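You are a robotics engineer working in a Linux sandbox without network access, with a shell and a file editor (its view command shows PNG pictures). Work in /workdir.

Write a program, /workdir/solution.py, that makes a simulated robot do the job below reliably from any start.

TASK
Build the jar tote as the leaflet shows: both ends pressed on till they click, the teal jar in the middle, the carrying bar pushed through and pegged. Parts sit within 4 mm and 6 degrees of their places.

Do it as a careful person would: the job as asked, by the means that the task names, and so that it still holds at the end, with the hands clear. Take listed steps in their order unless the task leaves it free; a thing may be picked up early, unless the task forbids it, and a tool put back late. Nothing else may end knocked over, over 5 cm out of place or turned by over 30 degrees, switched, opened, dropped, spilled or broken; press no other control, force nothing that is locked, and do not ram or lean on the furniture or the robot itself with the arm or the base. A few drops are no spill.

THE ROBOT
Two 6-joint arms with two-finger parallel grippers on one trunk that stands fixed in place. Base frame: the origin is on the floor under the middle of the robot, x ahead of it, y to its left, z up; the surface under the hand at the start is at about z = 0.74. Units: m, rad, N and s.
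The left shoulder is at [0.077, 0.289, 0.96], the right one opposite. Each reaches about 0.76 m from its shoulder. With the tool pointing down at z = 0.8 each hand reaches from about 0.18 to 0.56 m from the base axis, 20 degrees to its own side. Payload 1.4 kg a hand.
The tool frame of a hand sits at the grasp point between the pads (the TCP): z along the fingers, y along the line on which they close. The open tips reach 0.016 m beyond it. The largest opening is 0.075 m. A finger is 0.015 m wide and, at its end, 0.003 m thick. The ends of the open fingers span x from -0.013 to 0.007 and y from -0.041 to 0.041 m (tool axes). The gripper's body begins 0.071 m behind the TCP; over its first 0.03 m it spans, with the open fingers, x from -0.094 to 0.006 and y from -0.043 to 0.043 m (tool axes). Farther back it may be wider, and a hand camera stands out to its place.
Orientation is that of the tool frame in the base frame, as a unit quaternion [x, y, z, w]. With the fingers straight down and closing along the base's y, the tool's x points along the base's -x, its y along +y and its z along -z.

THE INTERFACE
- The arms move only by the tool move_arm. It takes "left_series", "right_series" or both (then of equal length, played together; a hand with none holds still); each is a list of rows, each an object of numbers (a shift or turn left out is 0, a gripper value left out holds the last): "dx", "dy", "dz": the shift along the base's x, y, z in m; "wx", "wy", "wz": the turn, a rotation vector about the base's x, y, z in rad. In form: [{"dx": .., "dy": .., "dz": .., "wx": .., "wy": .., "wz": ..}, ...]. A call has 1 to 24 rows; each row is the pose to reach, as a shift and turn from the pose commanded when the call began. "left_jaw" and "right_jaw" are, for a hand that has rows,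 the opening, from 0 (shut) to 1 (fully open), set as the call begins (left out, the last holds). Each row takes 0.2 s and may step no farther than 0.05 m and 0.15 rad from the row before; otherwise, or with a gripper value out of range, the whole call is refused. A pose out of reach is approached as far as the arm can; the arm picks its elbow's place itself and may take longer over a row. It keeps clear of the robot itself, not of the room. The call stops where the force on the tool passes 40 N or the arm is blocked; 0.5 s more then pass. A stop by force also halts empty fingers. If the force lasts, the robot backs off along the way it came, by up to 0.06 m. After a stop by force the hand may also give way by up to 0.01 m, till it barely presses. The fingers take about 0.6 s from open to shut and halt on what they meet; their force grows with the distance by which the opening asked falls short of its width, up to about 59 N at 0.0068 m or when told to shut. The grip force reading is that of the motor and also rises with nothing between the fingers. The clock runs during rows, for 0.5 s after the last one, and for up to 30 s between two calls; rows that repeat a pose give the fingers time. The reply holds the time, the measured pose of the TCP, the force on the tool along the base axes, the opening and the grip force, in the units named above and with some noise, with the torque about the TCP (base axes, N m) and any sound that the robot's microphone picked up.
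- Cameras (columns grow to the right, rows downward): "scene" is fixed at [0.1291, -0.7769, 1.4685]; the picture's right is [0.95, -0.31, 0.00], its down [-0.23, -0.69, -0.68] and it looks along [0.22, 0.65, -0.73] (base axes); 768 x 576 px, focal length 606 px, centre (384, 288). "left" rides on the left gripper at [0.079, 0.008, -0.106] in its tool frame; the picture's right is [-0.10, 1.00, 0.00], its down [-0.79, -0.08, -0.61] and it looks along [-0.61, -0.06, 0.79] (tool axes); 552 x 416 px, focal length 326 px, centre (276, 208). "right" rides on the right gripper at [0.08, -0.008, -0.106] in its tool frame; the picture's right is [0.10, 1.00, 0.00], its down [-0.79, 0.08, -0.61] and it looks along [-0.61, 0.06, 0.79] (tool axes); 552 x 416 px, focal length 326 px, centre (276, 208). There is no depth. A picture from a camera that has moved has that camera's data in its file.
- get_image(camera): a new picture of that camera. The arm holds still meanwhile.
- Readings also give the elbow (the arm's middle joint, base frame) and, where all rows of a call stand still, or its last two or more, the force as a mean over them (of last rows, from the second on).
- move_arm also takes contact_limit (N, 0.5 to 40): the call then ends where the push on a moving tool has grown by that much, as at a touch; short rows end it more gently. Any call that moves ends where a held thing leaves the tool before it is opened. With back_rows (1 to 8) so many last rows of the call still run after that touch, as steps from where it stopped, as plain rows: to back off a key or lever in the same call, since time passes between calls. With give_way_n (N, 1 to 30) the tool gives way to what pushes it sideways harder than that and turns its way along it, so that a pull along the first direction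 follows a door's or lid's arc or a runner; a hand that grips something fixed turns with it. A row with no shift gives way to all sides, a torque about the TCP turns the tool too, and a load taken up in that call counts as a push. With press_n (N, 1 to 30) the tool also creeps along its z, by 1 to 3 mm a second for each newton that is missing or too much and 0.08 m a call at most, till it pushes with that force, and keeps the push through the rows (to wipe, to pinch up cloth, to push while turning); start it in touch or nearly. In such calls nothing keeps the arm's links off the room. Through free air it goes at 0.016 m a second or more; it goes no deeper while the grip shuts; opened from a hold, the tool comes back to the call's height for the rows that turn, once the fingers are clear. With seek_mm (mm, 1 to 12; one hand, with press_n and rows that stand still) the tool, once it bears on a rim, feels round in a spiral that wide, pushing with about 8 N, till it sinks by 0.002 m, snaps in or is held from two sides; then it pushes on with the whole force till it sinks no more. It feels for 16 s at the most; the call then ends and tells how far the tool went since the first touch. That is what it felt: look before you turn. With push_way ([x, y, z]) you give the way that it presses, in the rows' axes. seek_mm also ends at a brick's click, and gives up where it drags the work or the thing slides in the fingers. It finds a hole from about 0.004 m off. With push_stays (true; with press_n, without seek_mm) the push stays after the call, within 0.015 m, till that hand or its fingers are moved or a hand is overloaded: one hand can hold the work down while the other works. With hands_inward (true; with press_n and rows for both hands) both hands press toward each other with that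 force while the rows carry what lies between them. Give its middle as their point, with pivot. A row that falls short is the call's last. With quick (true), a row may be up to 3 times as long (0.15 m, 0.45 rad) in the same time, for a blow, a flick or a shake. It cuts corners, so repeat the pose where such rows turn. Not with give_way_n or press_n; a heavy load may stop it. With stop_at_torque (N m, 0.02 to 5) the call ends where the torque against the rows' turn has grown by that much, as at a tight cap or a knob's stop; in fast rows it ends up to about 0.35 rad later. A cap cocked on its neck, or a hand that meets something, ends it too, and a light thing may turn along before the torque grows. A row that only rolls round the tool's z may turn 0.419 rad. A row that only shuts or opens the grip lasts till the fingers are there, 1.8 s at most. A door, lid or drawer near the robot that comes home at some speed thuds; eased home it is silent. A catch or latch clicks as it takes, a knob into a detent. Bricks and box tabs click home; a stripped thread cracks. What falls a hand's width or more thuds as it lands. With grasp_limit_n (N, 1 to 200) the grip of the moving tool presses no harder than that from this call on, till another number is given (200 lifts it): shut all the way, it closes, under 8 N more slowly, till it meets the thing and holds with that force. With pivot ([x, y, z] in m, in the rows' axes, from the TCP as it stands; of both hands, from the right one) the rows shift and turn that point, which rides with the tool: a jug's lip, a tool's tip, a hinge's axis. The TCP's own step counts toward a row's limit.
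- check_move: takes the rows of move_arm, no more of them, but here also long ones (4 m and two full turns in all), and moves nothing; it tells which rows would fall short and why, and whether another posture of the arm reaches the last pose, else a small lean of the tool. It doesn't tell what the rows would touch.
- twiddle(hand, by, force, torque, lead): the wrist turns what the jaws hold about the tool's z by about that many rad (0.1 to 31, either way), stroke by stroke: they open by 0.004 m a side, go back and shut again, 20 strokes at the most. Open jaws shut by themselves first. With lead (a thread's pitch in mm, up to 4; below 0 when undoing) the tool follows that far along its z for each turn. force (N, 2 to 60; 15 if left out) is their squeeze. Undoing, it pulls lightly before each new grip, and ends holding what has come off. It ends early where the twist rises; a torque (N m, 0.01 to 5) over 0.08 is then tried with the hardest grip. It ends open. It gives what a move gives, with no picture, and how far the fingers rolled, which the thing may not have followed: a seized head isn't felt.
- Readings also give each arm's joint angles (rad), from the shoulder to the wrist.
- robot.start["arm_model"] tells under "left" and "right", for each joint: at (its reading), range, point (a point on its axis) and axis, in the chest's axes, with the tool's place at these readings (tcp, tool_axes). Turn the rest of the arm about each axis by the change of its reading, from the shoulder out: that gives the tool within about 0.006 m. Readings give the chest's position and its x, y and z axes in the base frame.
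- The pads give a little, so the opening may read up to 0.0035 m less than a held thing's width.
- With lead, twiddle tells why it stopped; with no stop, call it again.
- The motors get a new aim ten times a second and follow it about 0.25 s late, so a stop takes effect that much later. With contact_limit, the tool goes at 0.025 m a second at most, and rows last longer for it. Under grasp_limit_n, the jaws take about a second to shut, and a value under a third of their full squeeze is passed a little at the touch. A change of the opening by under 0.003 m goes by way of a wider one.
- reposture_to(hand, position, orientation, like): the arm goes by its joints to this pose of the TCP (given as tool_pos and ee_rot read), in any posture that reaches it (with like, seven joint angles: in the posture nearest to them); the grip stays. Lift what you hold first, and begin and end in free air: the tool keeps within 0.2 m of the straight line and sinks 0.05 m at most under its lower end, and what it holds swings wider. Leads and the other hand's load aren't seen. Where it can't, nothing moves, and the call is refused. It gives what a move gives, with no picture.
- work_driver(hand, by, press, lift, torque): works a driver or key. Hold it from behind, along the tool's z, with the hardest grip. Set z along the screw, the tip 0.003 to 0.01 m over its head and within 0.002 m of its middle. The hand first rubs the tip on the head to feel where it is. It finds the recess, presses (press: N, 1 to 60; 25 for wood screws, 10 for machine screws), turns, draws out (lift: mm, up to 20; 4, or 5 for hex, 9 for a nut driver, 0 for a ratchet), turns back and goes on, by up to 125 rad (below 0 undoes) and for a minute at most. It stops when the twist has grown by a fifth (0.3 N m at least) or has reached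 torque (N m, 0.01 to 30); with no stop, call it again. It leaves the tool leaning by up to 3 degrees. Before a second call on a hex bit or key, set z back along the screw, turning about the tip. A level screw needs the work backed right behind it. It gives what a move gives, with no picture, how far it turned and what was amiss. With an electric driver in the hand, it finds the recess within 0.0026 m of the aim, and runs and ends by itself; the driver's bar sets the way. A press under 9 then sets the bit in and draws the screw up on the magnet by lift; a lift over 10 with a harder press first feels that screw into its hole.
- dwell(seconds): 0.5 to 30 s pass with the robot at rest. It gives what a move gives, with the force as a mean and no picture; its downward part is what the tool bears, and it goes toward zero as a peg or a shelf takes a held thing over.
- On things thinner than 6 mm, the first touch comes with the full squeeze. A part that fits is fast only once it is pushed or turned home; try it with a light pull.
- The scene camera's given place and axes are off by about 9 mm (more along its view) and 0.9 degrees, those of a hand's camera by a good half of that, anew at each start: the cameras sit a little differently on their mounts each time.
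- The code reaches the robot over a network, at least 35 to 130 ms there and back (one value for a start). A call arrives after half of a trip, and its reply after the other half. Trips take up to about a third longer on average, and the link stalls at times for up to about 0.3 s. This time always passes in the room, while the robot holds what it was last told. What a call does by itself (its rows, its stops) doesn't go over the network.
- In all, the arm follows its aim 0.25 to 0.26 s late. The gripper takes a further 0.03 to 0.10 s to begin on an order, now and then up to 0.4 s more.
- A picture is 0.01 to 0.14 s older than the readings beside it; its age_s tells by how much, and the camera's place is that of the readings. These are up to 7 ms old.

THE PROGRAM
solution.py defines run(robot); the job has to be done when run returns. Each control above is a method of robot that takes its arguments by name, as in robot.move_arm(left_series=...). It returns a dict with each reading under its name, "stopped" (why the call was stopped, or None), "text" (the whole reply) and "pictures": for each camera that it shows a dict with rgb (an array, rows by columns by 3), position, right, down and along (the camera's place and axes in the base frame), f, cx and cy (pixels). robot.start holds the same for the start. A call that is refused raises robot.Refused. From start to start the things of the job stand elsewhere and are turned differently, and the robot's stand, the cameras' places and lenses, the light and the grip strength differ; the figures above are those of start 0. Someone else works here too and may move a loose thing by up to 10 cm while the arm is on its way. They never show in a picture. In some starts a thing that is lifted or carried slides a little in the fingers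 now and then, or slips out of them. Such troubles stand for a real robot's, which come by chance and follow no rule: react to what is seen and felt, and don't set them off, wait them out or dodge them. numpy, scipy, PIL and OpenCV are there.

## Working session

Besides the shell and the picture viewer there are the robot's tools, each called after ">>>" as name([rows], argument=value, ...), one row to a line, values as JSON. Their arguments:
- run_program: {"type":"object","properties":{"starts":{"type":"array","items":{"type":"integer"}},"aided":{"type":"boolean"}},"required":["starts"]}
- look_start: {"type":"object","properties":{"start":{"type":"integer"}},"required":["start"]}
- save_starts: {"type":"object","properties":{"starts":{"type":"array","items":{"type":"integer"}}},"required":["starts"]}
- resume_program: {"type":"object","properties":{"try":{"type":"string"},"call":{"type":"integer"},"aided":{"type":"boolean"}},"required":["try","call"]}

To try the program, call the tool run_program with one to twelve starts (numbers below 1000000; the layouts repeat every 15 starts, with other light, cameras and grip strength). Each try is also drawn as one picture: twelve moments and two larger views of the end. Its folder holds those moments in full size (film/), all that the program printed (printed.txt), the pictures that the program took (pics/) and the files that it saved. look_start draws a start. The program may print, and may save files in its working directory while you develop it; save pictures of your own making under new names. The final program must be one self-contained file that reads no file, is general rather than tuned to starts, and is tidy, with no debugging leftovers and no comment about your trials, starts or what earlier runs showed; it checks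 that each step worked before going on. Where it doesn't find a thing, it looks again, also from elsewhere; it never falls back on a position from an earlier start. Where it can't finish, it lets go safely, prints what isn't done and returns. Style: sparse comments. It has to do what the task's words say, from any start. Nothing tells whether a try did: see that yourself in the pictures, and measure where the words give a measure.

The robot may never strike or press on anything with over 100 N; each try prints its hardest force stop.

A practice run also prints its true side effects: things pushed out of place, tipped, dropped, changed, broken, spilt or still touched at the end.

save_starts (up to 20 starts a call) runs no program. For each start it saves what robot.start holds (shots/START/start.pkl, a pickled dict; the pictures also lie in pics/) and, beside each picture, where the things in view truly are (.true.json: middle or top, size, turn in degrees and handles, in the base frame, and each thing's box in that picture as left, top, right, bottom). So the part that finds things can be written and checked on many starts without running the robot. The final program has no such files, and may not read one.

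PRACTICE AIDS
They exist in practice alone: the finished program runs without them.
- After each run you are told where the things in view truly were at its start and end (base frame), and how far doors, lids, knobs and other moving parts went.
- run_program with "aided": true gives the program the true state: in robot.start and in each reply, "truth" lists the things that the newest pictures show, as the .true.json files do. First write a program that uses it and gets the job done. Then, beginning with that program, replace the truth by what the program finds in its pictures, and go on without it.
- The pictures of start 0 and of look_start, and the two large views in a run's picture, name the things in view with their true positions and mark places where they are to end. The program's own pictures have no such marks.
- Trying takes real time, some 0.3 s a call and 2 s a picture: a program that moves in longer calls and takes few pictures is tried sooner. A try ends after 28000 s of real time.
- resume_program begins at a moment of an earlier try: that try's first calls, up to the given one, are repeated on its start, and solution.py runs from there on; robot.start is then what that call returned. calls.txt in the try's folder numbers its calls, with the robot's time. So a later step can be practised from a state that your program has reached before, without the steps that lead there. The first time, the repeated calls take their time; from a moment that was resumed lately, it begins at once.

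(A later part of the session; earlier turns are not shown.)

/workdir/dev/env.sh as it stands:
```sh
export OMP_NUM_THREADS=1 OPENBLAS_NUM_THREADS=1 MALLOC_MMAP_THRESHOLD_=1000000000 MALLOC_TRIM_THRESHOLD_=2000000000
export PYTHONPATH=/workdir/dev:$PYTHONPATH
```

```bash
cd /workdir; cat src/h_grasp.py src/j_job.py; cat dev/x_main.py dev/harness.py
```

```text
# ---------------------------------------------------------------- grasps, and the places where parts go

# The tool's pose in the thing's frame once it is held and as the fingers close, which may tip it.
Grasp = namedtuple("Grasp", "hold take width opening cost")
PAD = np.array([-1, 0, 8]) * MM
BACK, ABOVE = 0.025, 0.035


def pinch(point, across, along, lean, width, gap=8, cost=0.0, tip=0):
    along = rot(across * lean * DEG) @ along
    hold = pose(np.multiply(point, MM), np.c_[np.cross(across, along), across, along]) @ pose(-PAD)
    take = turned(hold, EX * tip * DEG, np.array([0, 0, 0.018]))
    take = take @ pose(-0.013 * abs(np.sin(tip * DEG)) * EZ)
    opening = min(width + 2 * gap + 14 * abs(np.sin(tip * DEG)), 74)
    return Grasp(hold, take, width * MM, opening * MM, cost + (lean / 60) ** 2 + abs(tip) / 15)


def blind(x, lean):
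    """Whether the hand's camera sees neither shoulder of a slat held like this."""
    return x > np.interp(lean, (-40, -10, 10, 30), (-10, -45, -45, -90))


def make_grasps():
    leans = range(-130, 131, 10)
    grasps = {"end": [pinch((0, 0, 163), EX, -EZ, lean, 16, cost=0.3) for lean in leans]
              + [pinch((0, 0, 146), EY, -EZ, lean, 44) for lean in leans],
              "slat": [pinch((x, 0, 14), EY, -EZ, lean, 12, cost=(x / 80) ** 2 + blind(x, lean), tip=tip)
                       for x in range(-90, 91, 15) for lean in range(-40, 41, 10) for tip in (0, -15, 15, -25, 25, -35, 35)]
              + [pinch((x, -4, 14), EZ, EY, lean, 28, cost=1 + (x / 60) ** 2) for x in range(-90, 91, 30)
                 for lean in (-30, 0, 30)],
              "bar": [pinch((x, 0, 2), EY, -EZ, lean, 16) for x in range(-120, 121, 15) for lean in range(-45, 46, 15)]
              + [pinch((x, -3, 0), EZ, EY, lean, 16, cost=1) for x in range(-120, 121, 30) for lean in (-30, 0, 30)],
              "jar": [pinch((0, 0, 56), EY, -EZ, lean, 42.4) for lean in leans]
              + [pinch((0, 0, 30), EY, -EZ, lean, 50, cost=1) for lean in leans],
              "peg": [pinch((0, 0, 45), EY, -EZ, lean, 14) for lean in leans]}
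    for kind, choice in grasps.items():
        bodies = [(grasp, hand_balls(round(grasp.width / MM))[:-FINGER_BALLS]) for grasp in choice]
        grasps[kind] = [grasp for grasp, balls in bodies
                        if (SHAPES[kind].distance(carry(grasp.hold, balls[:, :3])) > balls[:, 3] + 0.003).all()]
    grasps["teal jar"] = grasps["jar"]
    return grasps


GRASPS = make_grasps()
# The turns that leave a thing as it was.
ALIKE = {kind: np.array([flat(0, 0, 0, yaw * DEG) for yaw in range(0, 360, 15)]) for kind in ROUND}
ALIKE["end"] = ALIKE["jar"][::12]
for name in ("slat", "bar"):
    ALIKE[name] = np.array([turned(np.eye(4), np.pi * axis, SHAPES[name].middle) for axis in (0 * EX, EX, EY, EZ)])


class Site:
    """Where a part goes in its base, and how it gets there against the way.

    It arrives at hover, is lined up at ready till its key points are within play, and goes in by stages.
    It must be held within a span of its length. Snug tells how closely a final seat fixes it.
    """

    def __init__(self, name, kind, base, place, keys, play, hover, ready, stages, snug=None, way=EZ, span=(-150, 150)):
        self.name, self.kind, self.base, self.place, self.way = name, kind, base, place, way
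        self.keys, self.play, self.span = np.array(keys) * MM, play * MM, np.array(span) * MM
        self.ready, self.stages, self.snug = ready, stages, snug
        self.hover = self.backed(hover * MM)

    def pose(self):
        return self.base.pose() @ self.place

    def backed(self, by):
        return shifted(self.ready, by * self.way)

    def miss(self, thing, step=np.eye(4)):
        """How far each key point of a thing is from where a step has it, along the site's axes."""
        return carry(inv(self.pose()) @ thing.pose(), self.keys) - carry(step, self.keys)


def at(x=0.0, y=0.0, z=0.0):
    return pose(np.array([x, y, z]) * MM)


def end_site(floor, side):
    return Site("end", "end", floor, at(115 * side, 0, 12), [(0, -20, 0), (0, 20, 0)], 1, 23, at(z=15), [[at(z=6)]],
                doubt(0.1, 0.05))


def slat_site(floor, side, level):
    """One tenon dips in, the shoulder is drawn against that end, and then the other tenon follows.

    Both come in over the ends' sloping flanks, which lead them into the slots.
    """
    mouth = 58 - 28 * level

    def slant(shift, low, high):
        first, second = (np.array([x, -side * np.interp(z, (-7, -2), (0, 2)), mouth + z]) for x, z in ((107, low), (-107, high)))
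        along = unit(first - second)
        across = unit(np.cross(EZ, along))
        return pose(((first + second) / 2 + shift * EX) * MM, np.c_[along, across, np.cross(along, across)])

    stages = [[slant(-3, -2, 14), slant(-3, -9, 9)],
              [slant(3.5, -9, 9), slant(3.5, -9, 2), slant(3, -9, -2), slant(1.5, -13, -13)],
              [at(z=mouth - 18), at(z=-1)]]
    return Site(("lower slat", "upper slat")[level], "slat", floor, at(0, 43.1 * side, 26 + 28 * level),
                [(107, 0, 0), (-107, 0, 0)], 1.6, 15, slant(-3, 5, 20), stages, doubt((0.8, 0.4, 0.15), (1, 0.05, 0.15)))


def jar_site(floor, side):
    kind = "jar" if side else "teal jar"
    return Site(kind, kind, floor, at(68 * side, 0, 12), [(0, 0, 0)], 2, 68, at(z=11), [[at(z=-1)]],
                doubt((1, 1, 0.15), (0.2, 0.2, 90)))


def bar_site(floor, turn, leg):
    """Through the first end till the bar balances in it, and then on through the second end.

    That one rocks back at a touch, and drops over the tip when the circling bar finds its hole.
    """
    def circling(x, first, last, count):
        return [at(x, r * np.cos(1.1 * i), r * np.sin(1.1 * i)) for i, r in enumerate(np.linspace(first, last, count))] + [at(x)]

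    place, tip = flat(0, 0, 0.1581, turn), [(147, 0, 0)]
    if leg == 0:
        return Site("bar", "bar", floor, place, tip, 0.6, 22, at(-274), [[at(-263)], [at(-200)], [at(-115)]], None, -EX, (-80, -20))
    stages = [[at(-33)] + circling(-33, 0.5, 2.2, 14), [at(-10)] + circling(-10, 1.2, 1.2, 6) + circling(0, 1.2, 1, 9)]
    return Site("bar", "bar", floor, place, tip, 1, 71, at(-44), stages, doubt((30, 0.6, 0.5), (0.7, 0.15, 0.25)), -EX, (50, 95))


def peg_site(bar, side):
    return Site("peg", "peg", bar, at(133.5 * side, 0, -14), [(0, 0, 0)], 0.8, 19, at(z=25), [[at(z=16)], [at(z=0.5)]],
                doubt((0.4, 0.4, 0.3), (1.5, 1.5, 90)))


def strain(world, arm, tools, opening, moves, skip, load):
    """The cost of each tool pose with its moves, back and by a shift: small with room to spare, else infinite."""
    poses = np.repeat(tools[:, None], len(moves), 1)
    poses[..., :3, 3] += moves[:, 1:] - moves[:, :1] * tools[:, None, :3, 2]
    q = arm.solve(poses)
    room = arm.room(q).min(1)
    able = np.nonzero(room > 0.03)[0]
    costs, other = np.full(len(tools), np.inf), world.other(arm)
    for some in np.array_split(able, len(able) // 200 + 1):
        if len(some):
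            spare = world.clearance(arm, q[some].reshape(-1, 6), opening, skip, moved={other: other.rest})
            spare = spare.reshape(len(some), -1).min(1)
            if load is not None:
                links = arm.balls(q[some, -2], opening)[:, :ARM_BALLS]
                spare = np.minimum(spare, (norm(links[:, :, None, :3] - load) - links[..., 3:]).min((1, 2)) - 0.008)
            tight = 4 * (1 - np.minimum(spare / 0.01, 1)) ** 2 + 2 * (1 - np.minimum(room[some] / 0.25, 1)) ** 2
            costs[some] = np.where(spare > 0.0015, tight, np.inf)
    return costs


def strains(world, arm, frames, tools, openings, moves, skip, load=None):
    """Costs by tool pose, given in a thing's frame, and by frame."""
    costs = np.zeros((len(tools), len(frames)))
    for opening in np.unique(openings):
        some, back = np.unique(tools[openings == opening], axis=0, return_inverse=True)
        found = strain(world, arm, (frames @ some[:, None]).reshape(-1, 4, 4), opening, moves, skip, load)
        costs[openings == opening] = found.reshape(len(some), -1)[back.ravel()]
    return costs


def taking(world, arm, thing, grasps):
    moves = np.array([(0, 0, 0, 0), (BACK, 0, 0, 0), (BACK, 0, 0, ABOVE), (0, 0, 0, 0.045)])
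    return strains(world, arm, thing.pose() @ ALIKE[thing.kind], np.array([grasp.take for grasp in grasps]),
                   np.array([grasp.opening for grasp in grasps]), moves, [thing])


def leaving(world, arm, site, holds, widths, skip=()):
    T, last = site.pose(), site.stages[-1][-1]
    shifts = np.linspace(last[:3, 3], site.hover[:3, 3], 4) @ T[:3, :3].T
    shifts = np.r_[shifts, shifts[:1] + ABOVE * EZ]
    load = carry(T @ site.hover, SHAPES[site.kind].probes)
    costs = strains(world, arm, T @ ALIKE[site.kind], holds, widths + 0.006, np.c_[np.zeros(5), shifts], skip, load)
    tools = ALIKE[site.kind] @ holds[:, None]
    spots = (tools[..., :3, :3] @ PAD + tools[..., :3, 3])[..., 0]
    if site.kind == "bar":
        costs += 1.5 * (tools[..., 0, 0] < 0.5) + (site.span[1] - spots) / 0.05
    return np.where((spots > site.span[0]) & (spots < site.span[1]), costs, np.inf)
# ---------------------------------------------------------------- the job

class Job:
    def __init__(self, robot):
        self.world = World(robot)
        self.scout, self.fitter = Scout(self.world), Fitter(self.world)

    def options(self, site, things):
        """The ways to bring one of the things to a site, cheapest first."""
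        grasps, found = GRASPS[site.kind], []
        own = np.array([grasp.cost for grasp in grasps])
        for arm in self.world.arms:
            put = leaving(self.world, arm, site, np.array([grasp.hold for grasp in grasps]),
                          np.array([grasp.width for grasp in grasps]), [t for t in things if t.kind == "bar"])
            for thing in things:
                take = taking(self.world, arm, thing, grasps)
                costs = own[:, None] + take + (put if thing.site else put.min(1, keepdims=True))
                best, turn = np.unravel_index(costs.argmin(), costs.shape)
                found.append((costs.min(), site, arm, thing, grasps[best], ALIKE[site.kind][turn]))
        return found

    def bring(self, sites, things=None):
        things = things or [thing for thing in self.world.all(sites[0].kind) if thing.site is None]
        cost, site, arm, thing, grasp, turn = min((each for site in sites for each in self.options(site, things)),
                                                  key=lambda each: each[0])
        trace('plan', site.name, cost, arm.hand, carry(grasp.hold, PAD) / MM, grasp.hold[:3, 2], 'tip', norm(gap(grasp.hold, grasp.take)[3:]) / DEG)
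        if np.isinf(cost):
            raise Trouble(f"no hand can bring the {site.name}")
        thing.place = thing.place @ turn
        self.fitter.pick(arm, thing, grasp, lift=thing.site is None)
        trace('hold', gap(inv(grasp.hold), thing.place))
        Insertion(self.fitter, arm, site).run()
        return site, thing

    def step(self, n):
        world = self.world
        floor, = world.all("floor")
        if n == 0 and floor.place[1, 0] < 0:
            floor.place = floor.place @ flat(0, 0, 0, np.pi)
        ends = sorted([end for end in world.all("end") if end.site], key=lambda end: end.place[0, 3])
        if n < 2:
            self.bring([end_site(floor, (-1, 1)[n])])
        elif n < 6:
            used = [slat.site.place[:3, 3].tolist() for slat in world.all("slat") if slat.site]
            self.bring([site for site in (slat_site(floor, side, n // 4) for side in (-1, 1)) if site.place[:3, 3].tolist() not in used])
        elif n < 9:
            self.bring([jar_site(floor, 7 - n)])
        elif n == 9:
            self.bring([bar_site(floor, turn, 0) for turn in (0, np.pi)])
        elif n == 10:
            bar, = world.all("bar")
            self.bring([bar_site(floor, yaw_of(bar.site.place[:3, 0]), 1)], [bar])
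        else:
            bar, = world.all("bar")
            self.bring([peg_site(bar, (1, -1)[n - 11])])
import sys; sys.path.insert(0,'/workdir/dev')
from harness import *
def run(robot):
    bot,state=begin(robot)
    if state is None:
        J=Job(bot); w=J.world; first=0
        for arm in w.arms: w.see_fingers(arm,View(robot.start['pictures'][arm.hand],arm.camera.table))
        J.scout.survey(); say('lacking',J.scout.lacking(),w.wall,w.leaflet); checkpoint((J,0),w)
    else: J,first=state; w=J.world
    try:
        for n in range(first,13):
            J.step(n); checkpoint((J,n+1),w,n)
    except Trouble as e: say('TROUBLE',repr(e))
"development wrapper: counts calls, logs looks, writes checkpoints"
import core,pickle,time,os,numpy as np
from core import *
np.set_printoptions(precision=2,suppress=True,linewidth=200)
U6=np.repeat([MM,DEG],3)
class Bot:
    def __init__(s,r): s.r=r; s.start=r.start; s.Refused=r.Refused; s.n=0; s.last=r.start; s.t=r.start.get('time',0)
    def __getstate__(s): return dict(n=s.n)
    def __setstate__(s,d): s.__dict__.update(d)
    def __getattr__(s,name):
        if name.startswith('_'): raise AttributeError(name)
        def call(**a):
            r=getattr(s.r,name)(**a); s.n+=1; s.last=r; s.t=r.get('time',s.t)
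            if name!='get_image':
                extra=[l for l in r.get('text','').split('\n') if l.split(':')[0] not in r and l.strip() and 'joints allow' not in l]
                new={k:r[k] for k in r if not k.startswith(('left','right','chest')) and k not in ('time','stopped','text','truth','pictures')}
                if r.get('stopped') or extra or new: say('   >>',name,r.get('stopped'),new,extra)
            return r
        return call
B=None; LOG=None
def say(*a):
    out=[]
    for x in a:
        if isinstance(x,np.ndarray) and x.shape==(6,): x=np.round(x/U6,1)
        if isinstance(x,float): x='%.4g'%x
        out.append(str(x))
    print('[%d t%.0f c%.0f]'%(B.n,B.t,time.process_time()),*out,flush=True)
    with open('live.txt','a') as f: print('[%d t%.0f c%.0f]'%(B.n,B.t,time.process_time()),*out,file=f)
core.trace=say
_check=World.check
def check(w,view,camera,things,focus=()):
    e0=inv(camera.pose()); before={t:e0@t.pose() for t in w.things}; m={t:t.misses for t in w.things}
    seen=_check(w,view,camera,things,focus); e=camera.pose()
    p=B.last['pictures'][camera.name]
    pickle.dump(dict(n=B.n,cam=camera.name,jpg=cv2.imencode('.png',p['rgb'],[cv2.IMWRITE_PNG_COMPRESSION,1])[1],f=p['f'],cx=p['cx'],cy=p['cy'],eye=e,truth=B.last.get('truth'),
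        things=[(t.kind,before.get(t),inv(e)@t.pose(),'+' if t in seen else '-' if t.misses>m[t] else '?' if t in things else ' ',t in focus) for t in w.things],
        arms=[(a.opening,inv(e)@a.pose()) for a in w.arms],balls=w.robot_parts(camera,e)[1]),LOG); LOG.flush()
    if focus and len(focus)<5: say('look',camera.name,' '.join(t.kind[:3]+('+' if t in seen else '-' if t.misses>m[t] else '?')+'*'*(t in focus)+('%.2f/%.1f/%d'%t.score if getattr(t,'score',None) else '') for t in things if t in focus or getattr(t,'score',None)))
    for t in things: t.score=None
    return seen
World.check=check
_drive=Arm.drive
def drive(a,path,push=None,free=True,jaw=None):
    r0=a.read.copy(); aim0=a.aim.copy(); q0=a.joints().copy(); tr=a.trail.copy(); ok=_drive(a,path,push,free,jaw)
    with open('drives.pkl','ab') as f: pickle.dump(dict(n=B.n,h=a.hand,q0=q0,r0=r0,aim0=aim0,path=path,push=push,free=free,ok=ok,aim=a.aim,read=a.read,q=a.joints(),held=a.held and a.held.kind,trail=tr,F=a.reply[a.hand+'_force']),f)
    return ok
Arm.drive=drive
def begin(robot):
    "returns the saved state when resumed"
    global B,LOG
    LOG=open('looks.pkl','wb')
    if robot.start.get('time',1)>0:
        bot,state=pickle.load(open(open('/workdir/dev/resume.txt').read().strip(),'rb')); n=bot.n; bot.__init__(robot); bot.n=n; B=bot
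        return B,state
    B=Bot(robot); return B,None
class P(pickle.Pickler):
    def reducer_override(s,o):
        if isinstance(o,Shape):
            for k,v in SHAPES.items():
                if v is o: return shape_of,(k,)
        return NotImplemented
def shape_of(k): return SHAPES[k]
def checkpoint(state,w,label=''):
    for a in w.arms: a.reply={k:v for k,v in a.reply.items() if k!='pictures'}
    with open('ck%d.pkl'%B.n,'wb') as f: P(f).dump((B,state))
    say('== checkpoint',label)
```

```bash
cd /workdir; cat src/i_skill.py
```

```text
# ---------------------------------------------------------------- taking and fitting

class Moved(Trouble):
    pass


def unsure(spread, points, way):
    """The largest standard deviation that a spread of twists gives any of the points; along the way it counts less."""
    levers = (np.eye(3) - 0.7 * np.outer(way, way)) @ np.array([np.c_[np.eye(3), -skew(point)] for point in points])
    return np.sqrt(np.linalg.eigvalsh(levers @ spread @ levers.transpose(0, 2, 1)).max())


class Fitter:
    def __init__(self, world):
        self.world = world

    def glide(self, arm, goal, pace=0.012, **options):
        path = arm.straight(arm.pose(), goal, pace)
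        if np.isnan(path).any():
            raise Trouble(f"out of the {arm.hand} arm's reach")
        if not arm.drive(path, **options):
            raise Trouble(f"the {arm.hand} arm was stopped: {arm.reply['stopped']}")

    def settle(self, arm, goal, within=0.001):
        for _ in range(3):
            if norm(gap(arm.pose(), goal)[:3]) > within:
                self.glide(arm, goal)

    def confirm(self, arm, thing):
        before = inv(arm.pose()) @ thing.pose()
        if thing not in self.world.look(arm.camera, thing):
            raise Moved(f"the {thing.kind} is not where it was")
        change = gap(before, inv(arm.pose()) @ thing.pose())
        trace('confirm', change)

    def clasp(self, arm, thing, grasp):
        world = self.world

        def tool(back=0.0, above=0.0):
            return shifted(thing.pose() @ grasp.take @ pose(-back * EZ), above * EZ)

        world.park(world.other(arm))
        world.go(arm, arm.solve(tool(BACK, ABOVE)), jaw=grasp.opening)
        self.confirm(arm, thing)
        self.glide(arm, tool(BACK))
        self.confirm(arm, thing)
        self.glide(arm, tool(), 0.006)
        self.settle(arm, tool(), 0.0015)
        trace('at grasp', gap(tool(), arm.pose()))
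        arm.grip(0)
        trace('width', arm.opening)
        if abs(arm.opening + 0.001 - grasp.width) > 0.004:
            arm.grip(grasp.opening)
            self.glide(arm, tool(BACK))
            raise Moved(f"the fingers missed the {thing.kind}")

    def pick(self, arm, thing, grasp, lift):
        self.clasp(arm, thing, grasp)
        self.seize(arm, thing, grasp)
        if lift:
            self.glide(arm, shifted(arm.pose(), 0.045 * EZ), 0.008, free=False)
        self.confirm(arm, thing)

    def seize(self, arm, thing, grasp):
        """The fingers have shut on a thing, which centres and squares it between them."""
        belief = self.world.belief
        belief.attach(thing, arm)
        arm.held = thing
        pinched = carry(grasp.hold, PAD)
        expected = inv(grasp.hold)
        tipped = norm(gap(grasp.hold, grasp.take)[3:]) > 0
        if tipped:
            thing.place = expected
        frame = np.linalg.solve(thing.sway(), adjoint(arm.pose() @ pose(PAD)))
        belief.loosen(thing.slot, frame * doubt((0.5, 3, 4 if tipped else 0.5), (4, 0.7, 4)))
        there = adjoint(pose(-PAD))
        information = there.T @ np.diag(np.array([0, 1, 0, 1, 0, 1]) / doubt(0.25, 0.5) ** 2) @ there
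        belief.learn(thing, arm, expected, information)

    def release(self, arm, base):
        """Lets go, opening as wide as there is room for, and lifts the hand clear."""
        world, thing = self.world, arm.held
        path = arm.straight(arm.pose(), shifted(arm.pose(), ABOVE * EZ), 0.006)
        room = world.clearance(arm, path, arm.opening + 0.016, [thing]).min()
        arm.grip(arm.opening + np.clip(2 * room + 0.012, 0.007, 0.016))
        arm.held = None
        world.belief.attach(thing, base)
        world.belief.loosen(thing.slot, doubt(1, 1))
        self.glide(arm, shifted(arm.pose(), ABOVE * EZ), 0.006)

    def telling(self, camera, eye, thing, apart):
        """The information on a thing's twist about the base origin that a picture from eye would give."""
        shape, T, blockers = self.world.stage(thing, eye, self.world.robot_parts(camera, eye), apart)
        outline = camera.lens.outline(shape, T, blockers)
        if outline.rim.sum() < 20:
            return np.zeros((6, 6))
        slopes = camera.lens.slopes(outline, T) @ adjoint(inv(eye))
        return slopes.T * camera.lens.trust(outline, T) @ slopes

    def watch(self, arm, base, points, way, sweep):
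        """Takes the other hand's camera to where it best tells how the held thing lies to the base."""
        world, rng = self.world, self.world.rng
        watcher, thing, count = world.other(arm), arm.held, 3000
        turn, rise, far, roll = rng.uniform((-np.pi, 0.1, 0.11, -2.5), (np.pi, 1.2, 0.33, 2.5), (count, 4)).T
        targets = rng.dirichlet(np.ones(len(points)), count) @ points
        eyes = targets + far[:, None] * np.c_[np.cos(turn) * np.cos(rise), np.sin(turn) * np.cos(rise), np.sin(rise)]
        q = watcher.solve(world.aimed(watcher, eyes, targets + rng.normal(size=(count, 3)) * 0.12 * far[:, None], roll))
        q = q[watcher.room(q) > 0.08][:400]
        for joints in sweep:
            if len(q):
                q = q[world.clearance(watcher, q, watcher.opening, lofty=True, moved={arm: joints}) > 0.018]
        H = world.belief.sway(thing) - world.belief.sway(base)
        around = adjoint(pose(points.mean(0)))
        spread = H @ world.belief.P @ H.T + (around * doubt(0.6, 0.2) ** 2) @ around.T
        loose = np.linalg.inv((around * doubt(3, 0.5) ** 2) @ around.T)
        scores = []
        for T in watcher.tool(q[:50]):
            held, fixed = (self.telling(watcher.camera, T @ watcher.camera.place, each, ()) for each in (thing, base))
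            between = held @ np.linalg.solve(held + fixed + loose, fixed + loose)
            scores.append(unsure(np.linalg.solve(np.eye(6) + spread @ between, spread), points, way))
        trace('watch', len(q), np.sort(scores)[:4] / MM)
        for best in np.argsort(scores)[:3]:
            if world.route(watcher, q[best], watcher.opening) is not None:
                world.go(watcher, q[best])
                return watcher.camera
        return None


class Insertion:
    """Takes the thing in a hand to its site and into it."""

    def __init__(self, fitter, arm, site):
        self.fitter, self.world, self.arm, self.site, self.thing = fitter, fitter.world, arm, site, arm.held
        if self.thing.site is None:
            costs = leaving(self.world, arm, site, inv(self.thing.place)[None], np.array([arm.opening]))[0]
        else:
            costs = -np.einsum("ab,nab->n", (inv(site.pose()) @ self.thing.pose())[:3, :3], ALIKE[site.kind][:, :3, :3])
        if np.isinf(costs.min()):
            raise Trouble(f"the {self.thing.kind} lies badly in the hand")
        self.thing.place = self.thing.place @ inv(ALIKE[site.kind][costs.argmin()])
        self.planned, self.watcher = inv(self.thing.place), None
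        self.gates = self.world.all("end") if site.kind == "bar" else []

    def tool(self, step):
        """Where the tool must be for the thing to be at a step of its way in."""
        spin = yaw_of((self.planned @ self.thing.place)[:3, 0]) if self.thing.kind in ROUND else 0
        return self.site.pose() @ step @ flat(0, 0, 0, spin) @ inv(self.thing.place)

    def aside(self):
        return norm(np.cross(self.site.miss(self.thing, self.site.ready), self.site.way)).max()

    def lag(self, step):
        return (self.site.miss(self.thing, step) @ self.site.way).max()

    def doubt(self):
        base = self.site.base
        keys = carry(inv(base.pose()) @ self.thing.pose(), self.site.keys)
        return unsure(self.world.belief.spread(self.thing, base), keys, self.site.place[:3, :3] @ self.site.way)

    def rocked(self):
        """How far, at its hole, an end leans at the most."""
        return max((0.146 * abs(end.place[0, 2]) for end in self.gates), default=0)

    def tell(self, word, step):
        trace('  ', word, (self.site.miss(self.thing, step) / MM).round(1).tolist(), 'tilt', (rotvec((inv(self.site.pose() @ step) @ self.thing.pose())[:3, :3]) / DEG).round(1),
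              'sd %.2f' % (self.doubt() / MM), [round(e.place[0, 2] * 146, 1) for e in self.gates] or '', 'F', np.round(self.arm.reply[self.arm.hand + '_force'], 1))

    def look(self, *cameras):
        for camera in cameras or [self.watcher or self.arm.camera]:
            if camera is not None:
                self.world.look(camera, self.thing, self.site.base, *self.gates)

    def run(self):
        arm, site, glide = self.arm, self.site, self.fitter.glide
        if self.thing.site is None:
            self.world.go(arm, arm.solve(self.tool(site.hover)))
        self.look(arm.camera)
        self.tell('hover', site.hover)
        glide(arm, self.tool(site.backed(0.009)), free=self.thing.site is None)
        for attempt in range(8):
            self.look()
            self.post_watcher(attempt)
            self.tell('high', site.backed(0.009))
            self.line_up()
            if self.enter():
                break
            glide(arm, self.tool(site.backed(0.009)), 0.004, free=False)
            self.unsettle()
            self.look(arm.camera)
        else:
            raise Trouble(f"the {site.name} does not go in")
        glide(arm, arm.pose(), free=False)
        self.fitter.release(arm, site.base if site.kind == "peg" else self.world.all("floor")[0])
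        self.thing.site = site
        self.unsettle()
        self.look(arm.camera, self.watcher)
        self.tell('left', np.eye(4))
        self.settle()

    def post_watcher(self, failures):
        """While it is unsure how the thing lies to its site, the other hand looks from new sides."""
        site, last = self.site, self.site.stages[-1][-1]
        for views in range(3):
            if self.doubt() > 0.85 * site.play * (1 + views / 5) or (failures % 2 and not views):
                sweep = [self.tool(site.hover), self.tool(last), shifted(self.tool(last), ABOVE * EZ)]
                self.watcher = self.fitter.watch(self.arm, site.base, carry(site.pose() @ site.ready, site.keys),
                                                 site.pose()[:3, :3] @ site.way, self.arm.solve(np.array(sweep))) or self.watcher
                self.look()
                self.tell('view', site.backed(0.009))

    def line_up(self):
        arm, site, free = self.arm, self.site, self.thing.site is None
        for stroke in range(6):
            if stroke:
                self.fitter.glide(arm, self.tool(site.backed(0.005)), 0.004, free=free)
            self.fitter.glide(arm, self.tool(site.ready), 0.003, free=free)
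            self.tell('near', site.ready)
            if self.aside() < site.play * (1 + stroke / 4):
                self.look()
                self.tell('seen', site.ready)
                if self.aside() < site.play * (1 + stroke / 4):
                    return

    def enter(self):
        """Feeds the thing in, stage by stage; False if it is held up on the way."""
        arm, last = self.arm, self.site.ready
        arm.heard = ""
        for stage in self.site.stages:
            steps = [last] + stage
            path = [arm.straight(self.tool(a), self.tool(b), max(0.002, norm(gap(a, b)[:3]) / 10)) for a, b in zip(steps, stage)]
            last = stage[-1]
            if not arm.drive(np.concatenate(path), free=False):
                return False
            self.tell('in', last)
            if self.site.kind == "end":
                return self.press()
            self.unsettle(gap(steps[0], last)[:3])
            self.look()
            self.tell('seen', last)
            if self.lag(last) > 0.0045 or self.rocked() > 0.004 or self.site.base.misses:
                return False
        return True

    def press(self):
        goal = self.tool(np.eye(4))
        point, last = carry(goal, PAD), 0
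        for force in (4, 8, 12, 16):
            pushes = np.outer(np.linspace(last, force, 4)[1:], np.r_[-EZ, np.cross(point, -EZ)])
            self.arm.drive(np.repeat(self.arm.solve(goal)[None], 3, 0), pushes, free=False)
            self.tell('press %d' % force, np.eye(4))
            last = force
            if "snap" in self.arm.heard:
                return True
        return False

    def unsettle(self, stroke=np.zeros(3)):
        """A touch may have shifted the floor, mostly along the stroke, and the bar that lies loose in it."""
        along = self.site.pose()[:3, :3] @ stroke * (1, 1, 0)
        along = np.r_[unit(along) * min(0.4 * norm(along), 0.004), 0, 0, 0]
        self.world.belief.loosen(self.world.all("floor")[0].slot, np.c_[np.diag(doubt((1, 1, 0), (0, 0, 0.4))), along])
        for end in self.gates:
            self.world.belief.loosen(end.slot, self.world.slack(end) / 4)
        if self.site.base.kind == "bar":
            self.world.belief.loosen(self.site.base.slot, doubt((1, 0.4, 0.2), (0.5, 0.05, 0.1)))

    def settle(self):
        """The seat holds the part more exactly than the pictures show it."""
        site, thing = self.site, self.thing
        if thing.kind in ROUND:
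            thing.place = thing.place @ flat(0, 0, 0, -yaw_of((inv(site.pose()) @ thing.pose())[:3, 0]))
        if site.snug is not None:
            own = adjoint(inv(site.place))
            self.world.belief.learn(thing, site.base, site.place, own.T / site.snug ** 2 @ own)
```

```bash
cd /workdir; ls runs/022_start0 | head -30; cat dev/looks.py; . dev/env.sh; cd dev; python looks.py 022_start0 420 414 429 436 453 457 466 470 471
```

```text
calls.txt
ck348.pkl
ck386.pkl
ck471.pkl
drives.pkl
film
film.png
live.txt
looks.pkl
pics
printed.txt
solution.py
"looks.py run size n1 n2 ... : overlays of logged looks; n:x,y,half crops"
from dv import *
import sys,glob
def load_looks(run):
    f=open(f'/workdir/runs/{run}/looks.pkl','rb'); L={}
    while True:
        try: r=pickle.load(f); L[r['n']]=r
        except Exception: return L
def pic(r): return dict(rgb=cv2.imdecode(r['jpg'],1),f=r['f'],cx=r['cx'],cy=r['cy'])
def blockers(r,i): return ([(SHAPES[t[0]],t[2],.0007) for j,t in enumerate(r['things']) if j!=i]+[(s,T,.001) for o,T in r['arms'] for s in (fingers(round(o/MM)),PALM)],r['balls'])
def render(r,s=2,plain=False,before=False):
    p=pic(r); v=Lens(p); col={'+':(0,255,255),'-':(0,0,255),'?':(255,0,255),' ':(255,255,0)}
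    items=[] if plain else [(SHAPES[t[0]],t[1] if before else t[2],blockers(r,i),col[t[3]]) for i,t in enumerate(r['things'])]
    return draw(p['rgb'],v,items,s,r['cam']!='scene')
if __name__=='__main__':
    L=load_looks(sys.argv[1]); size=int(sys.argv[2]); ims=[]
    for a in sys.argv[3:] or [str(n) for n in L]:
        plain='p' in a; before='b' in a; a=a.replace('p','').replace('b',''); n=int(a.split(':')[0]); r=L[n]
        if ':' in a:
            x,y,h=map(float,a.split(':')[1].split(',')); s=max(2,int(size/(2*h*552))); im=render(r,s,plain,before); H,W=im.shape[:2]
            im=cv2.getRectSubPix(im,(int(2*h*W),int(1.5*h*W)),(x*W,y*H))
        else: im=render(r,1 if size<500 else 2,plain,before)
        im=cv2.resize(im,(size,size*3//4),interpolation=cv2.INTER_AREA).copy(); cv2.putText(im,f"{n} {r['cam']}",(4,14),0,.45,(0,255,255),1); ims.append(im)
    k=max(1,min(len(ims),1700//size))
    while len(ims)%k: ims.append(ims[0]*0)
    cv2.imwrite('/workdir/dev/m1.png',np.vstack([np.hstack(ims[i:i+k]) for i in range(0,len(ims),k)]))
```

View /workdir/dev/m1.png

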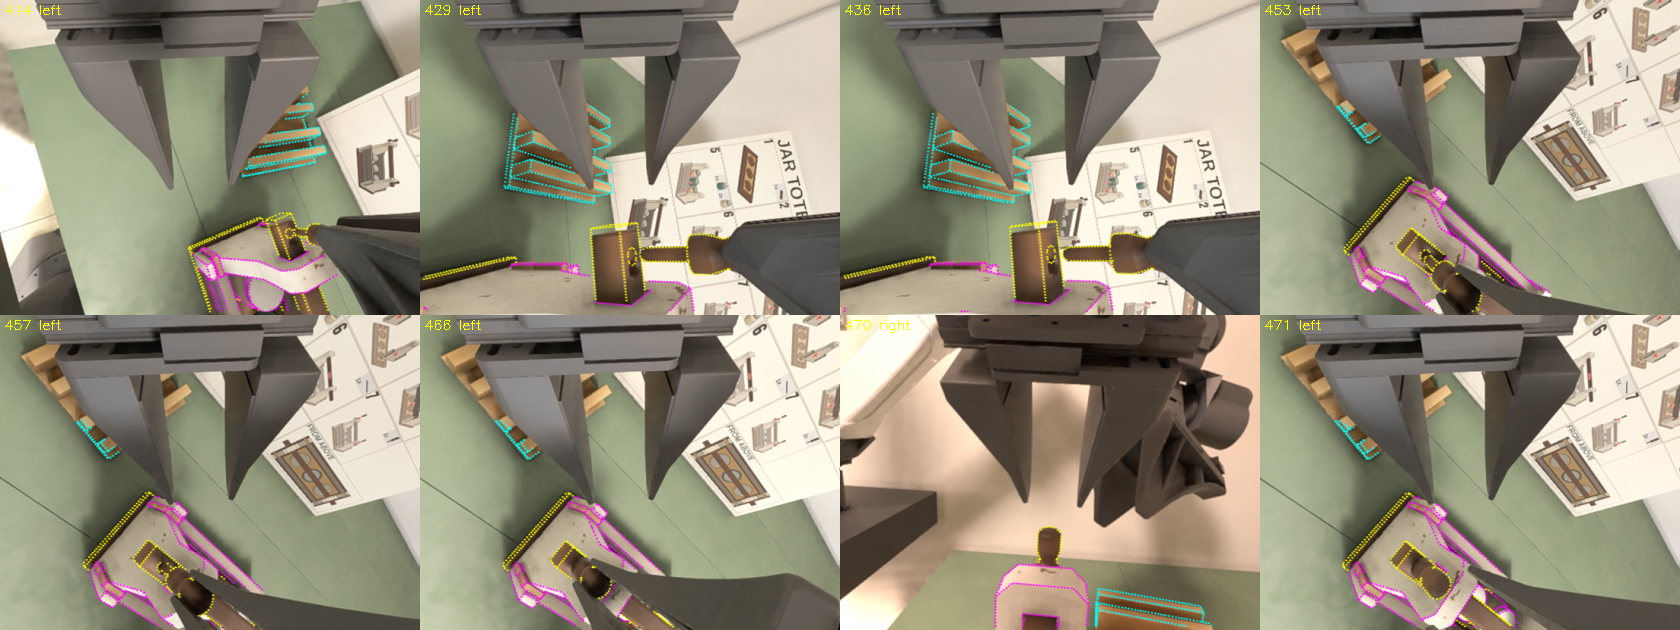

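```bash
cd /workdir; . dev/env.sh; cd dev; python looks.py 022_start0 560 414:.72,.76,.12 429:.52,.83,.16 429p:.52,.83,.16 453:.4,.8,.14 453p:.4,.8,.14 386
```

```text
(no output)
```

View /workdir/dev/m1.png

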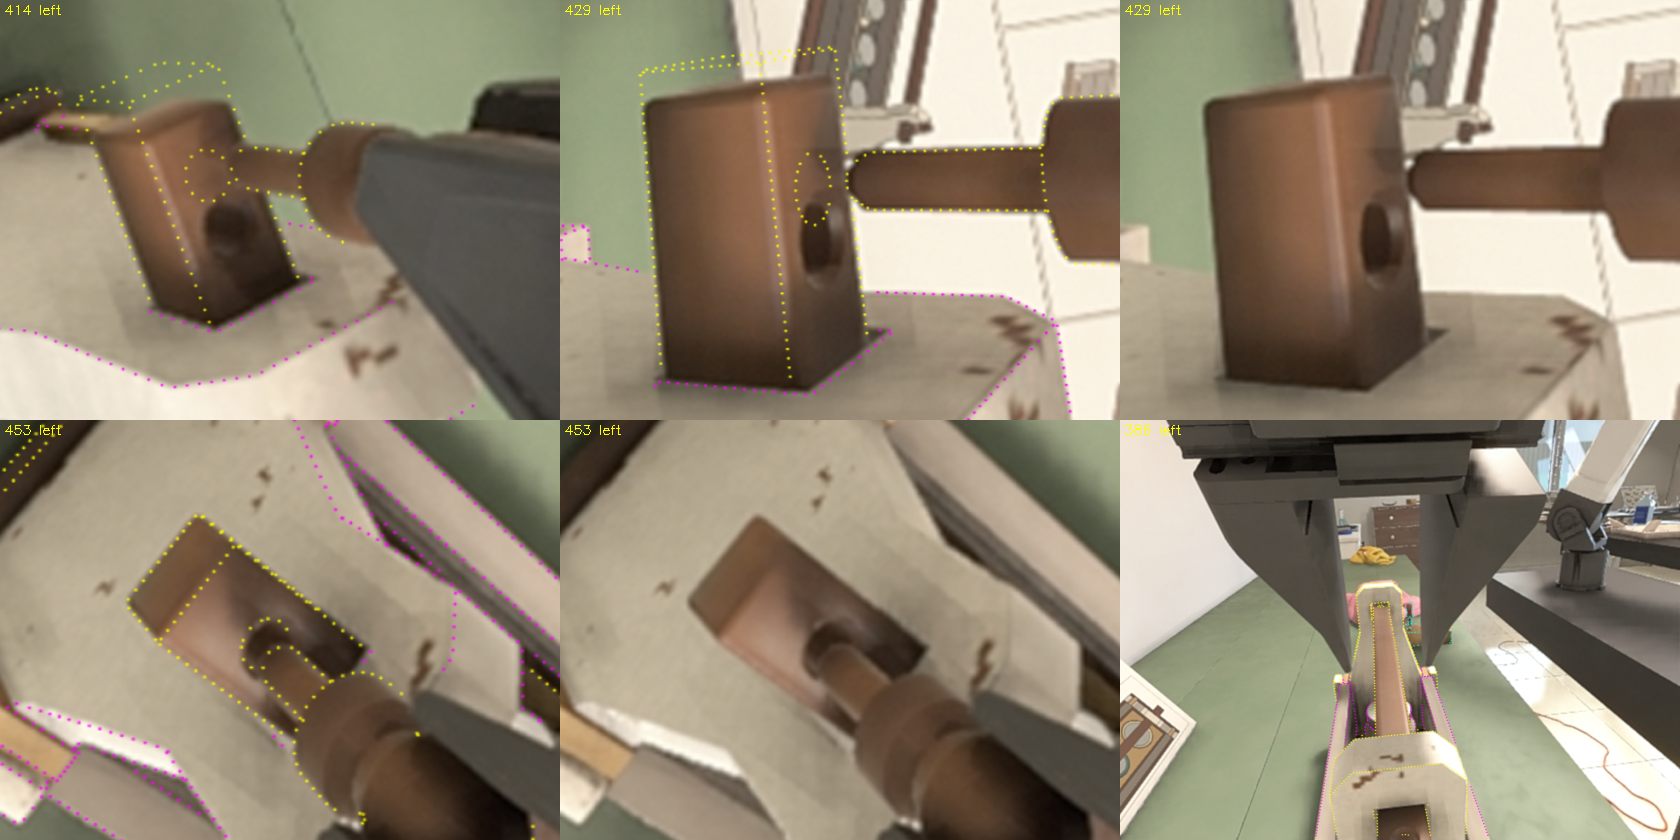

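```bash
cd /workdir; . dev/env.sh; cd dev; python looks.py 022_start0 560 348 355 361 364 378 382 386 403 408
```

```text
(no output)
```

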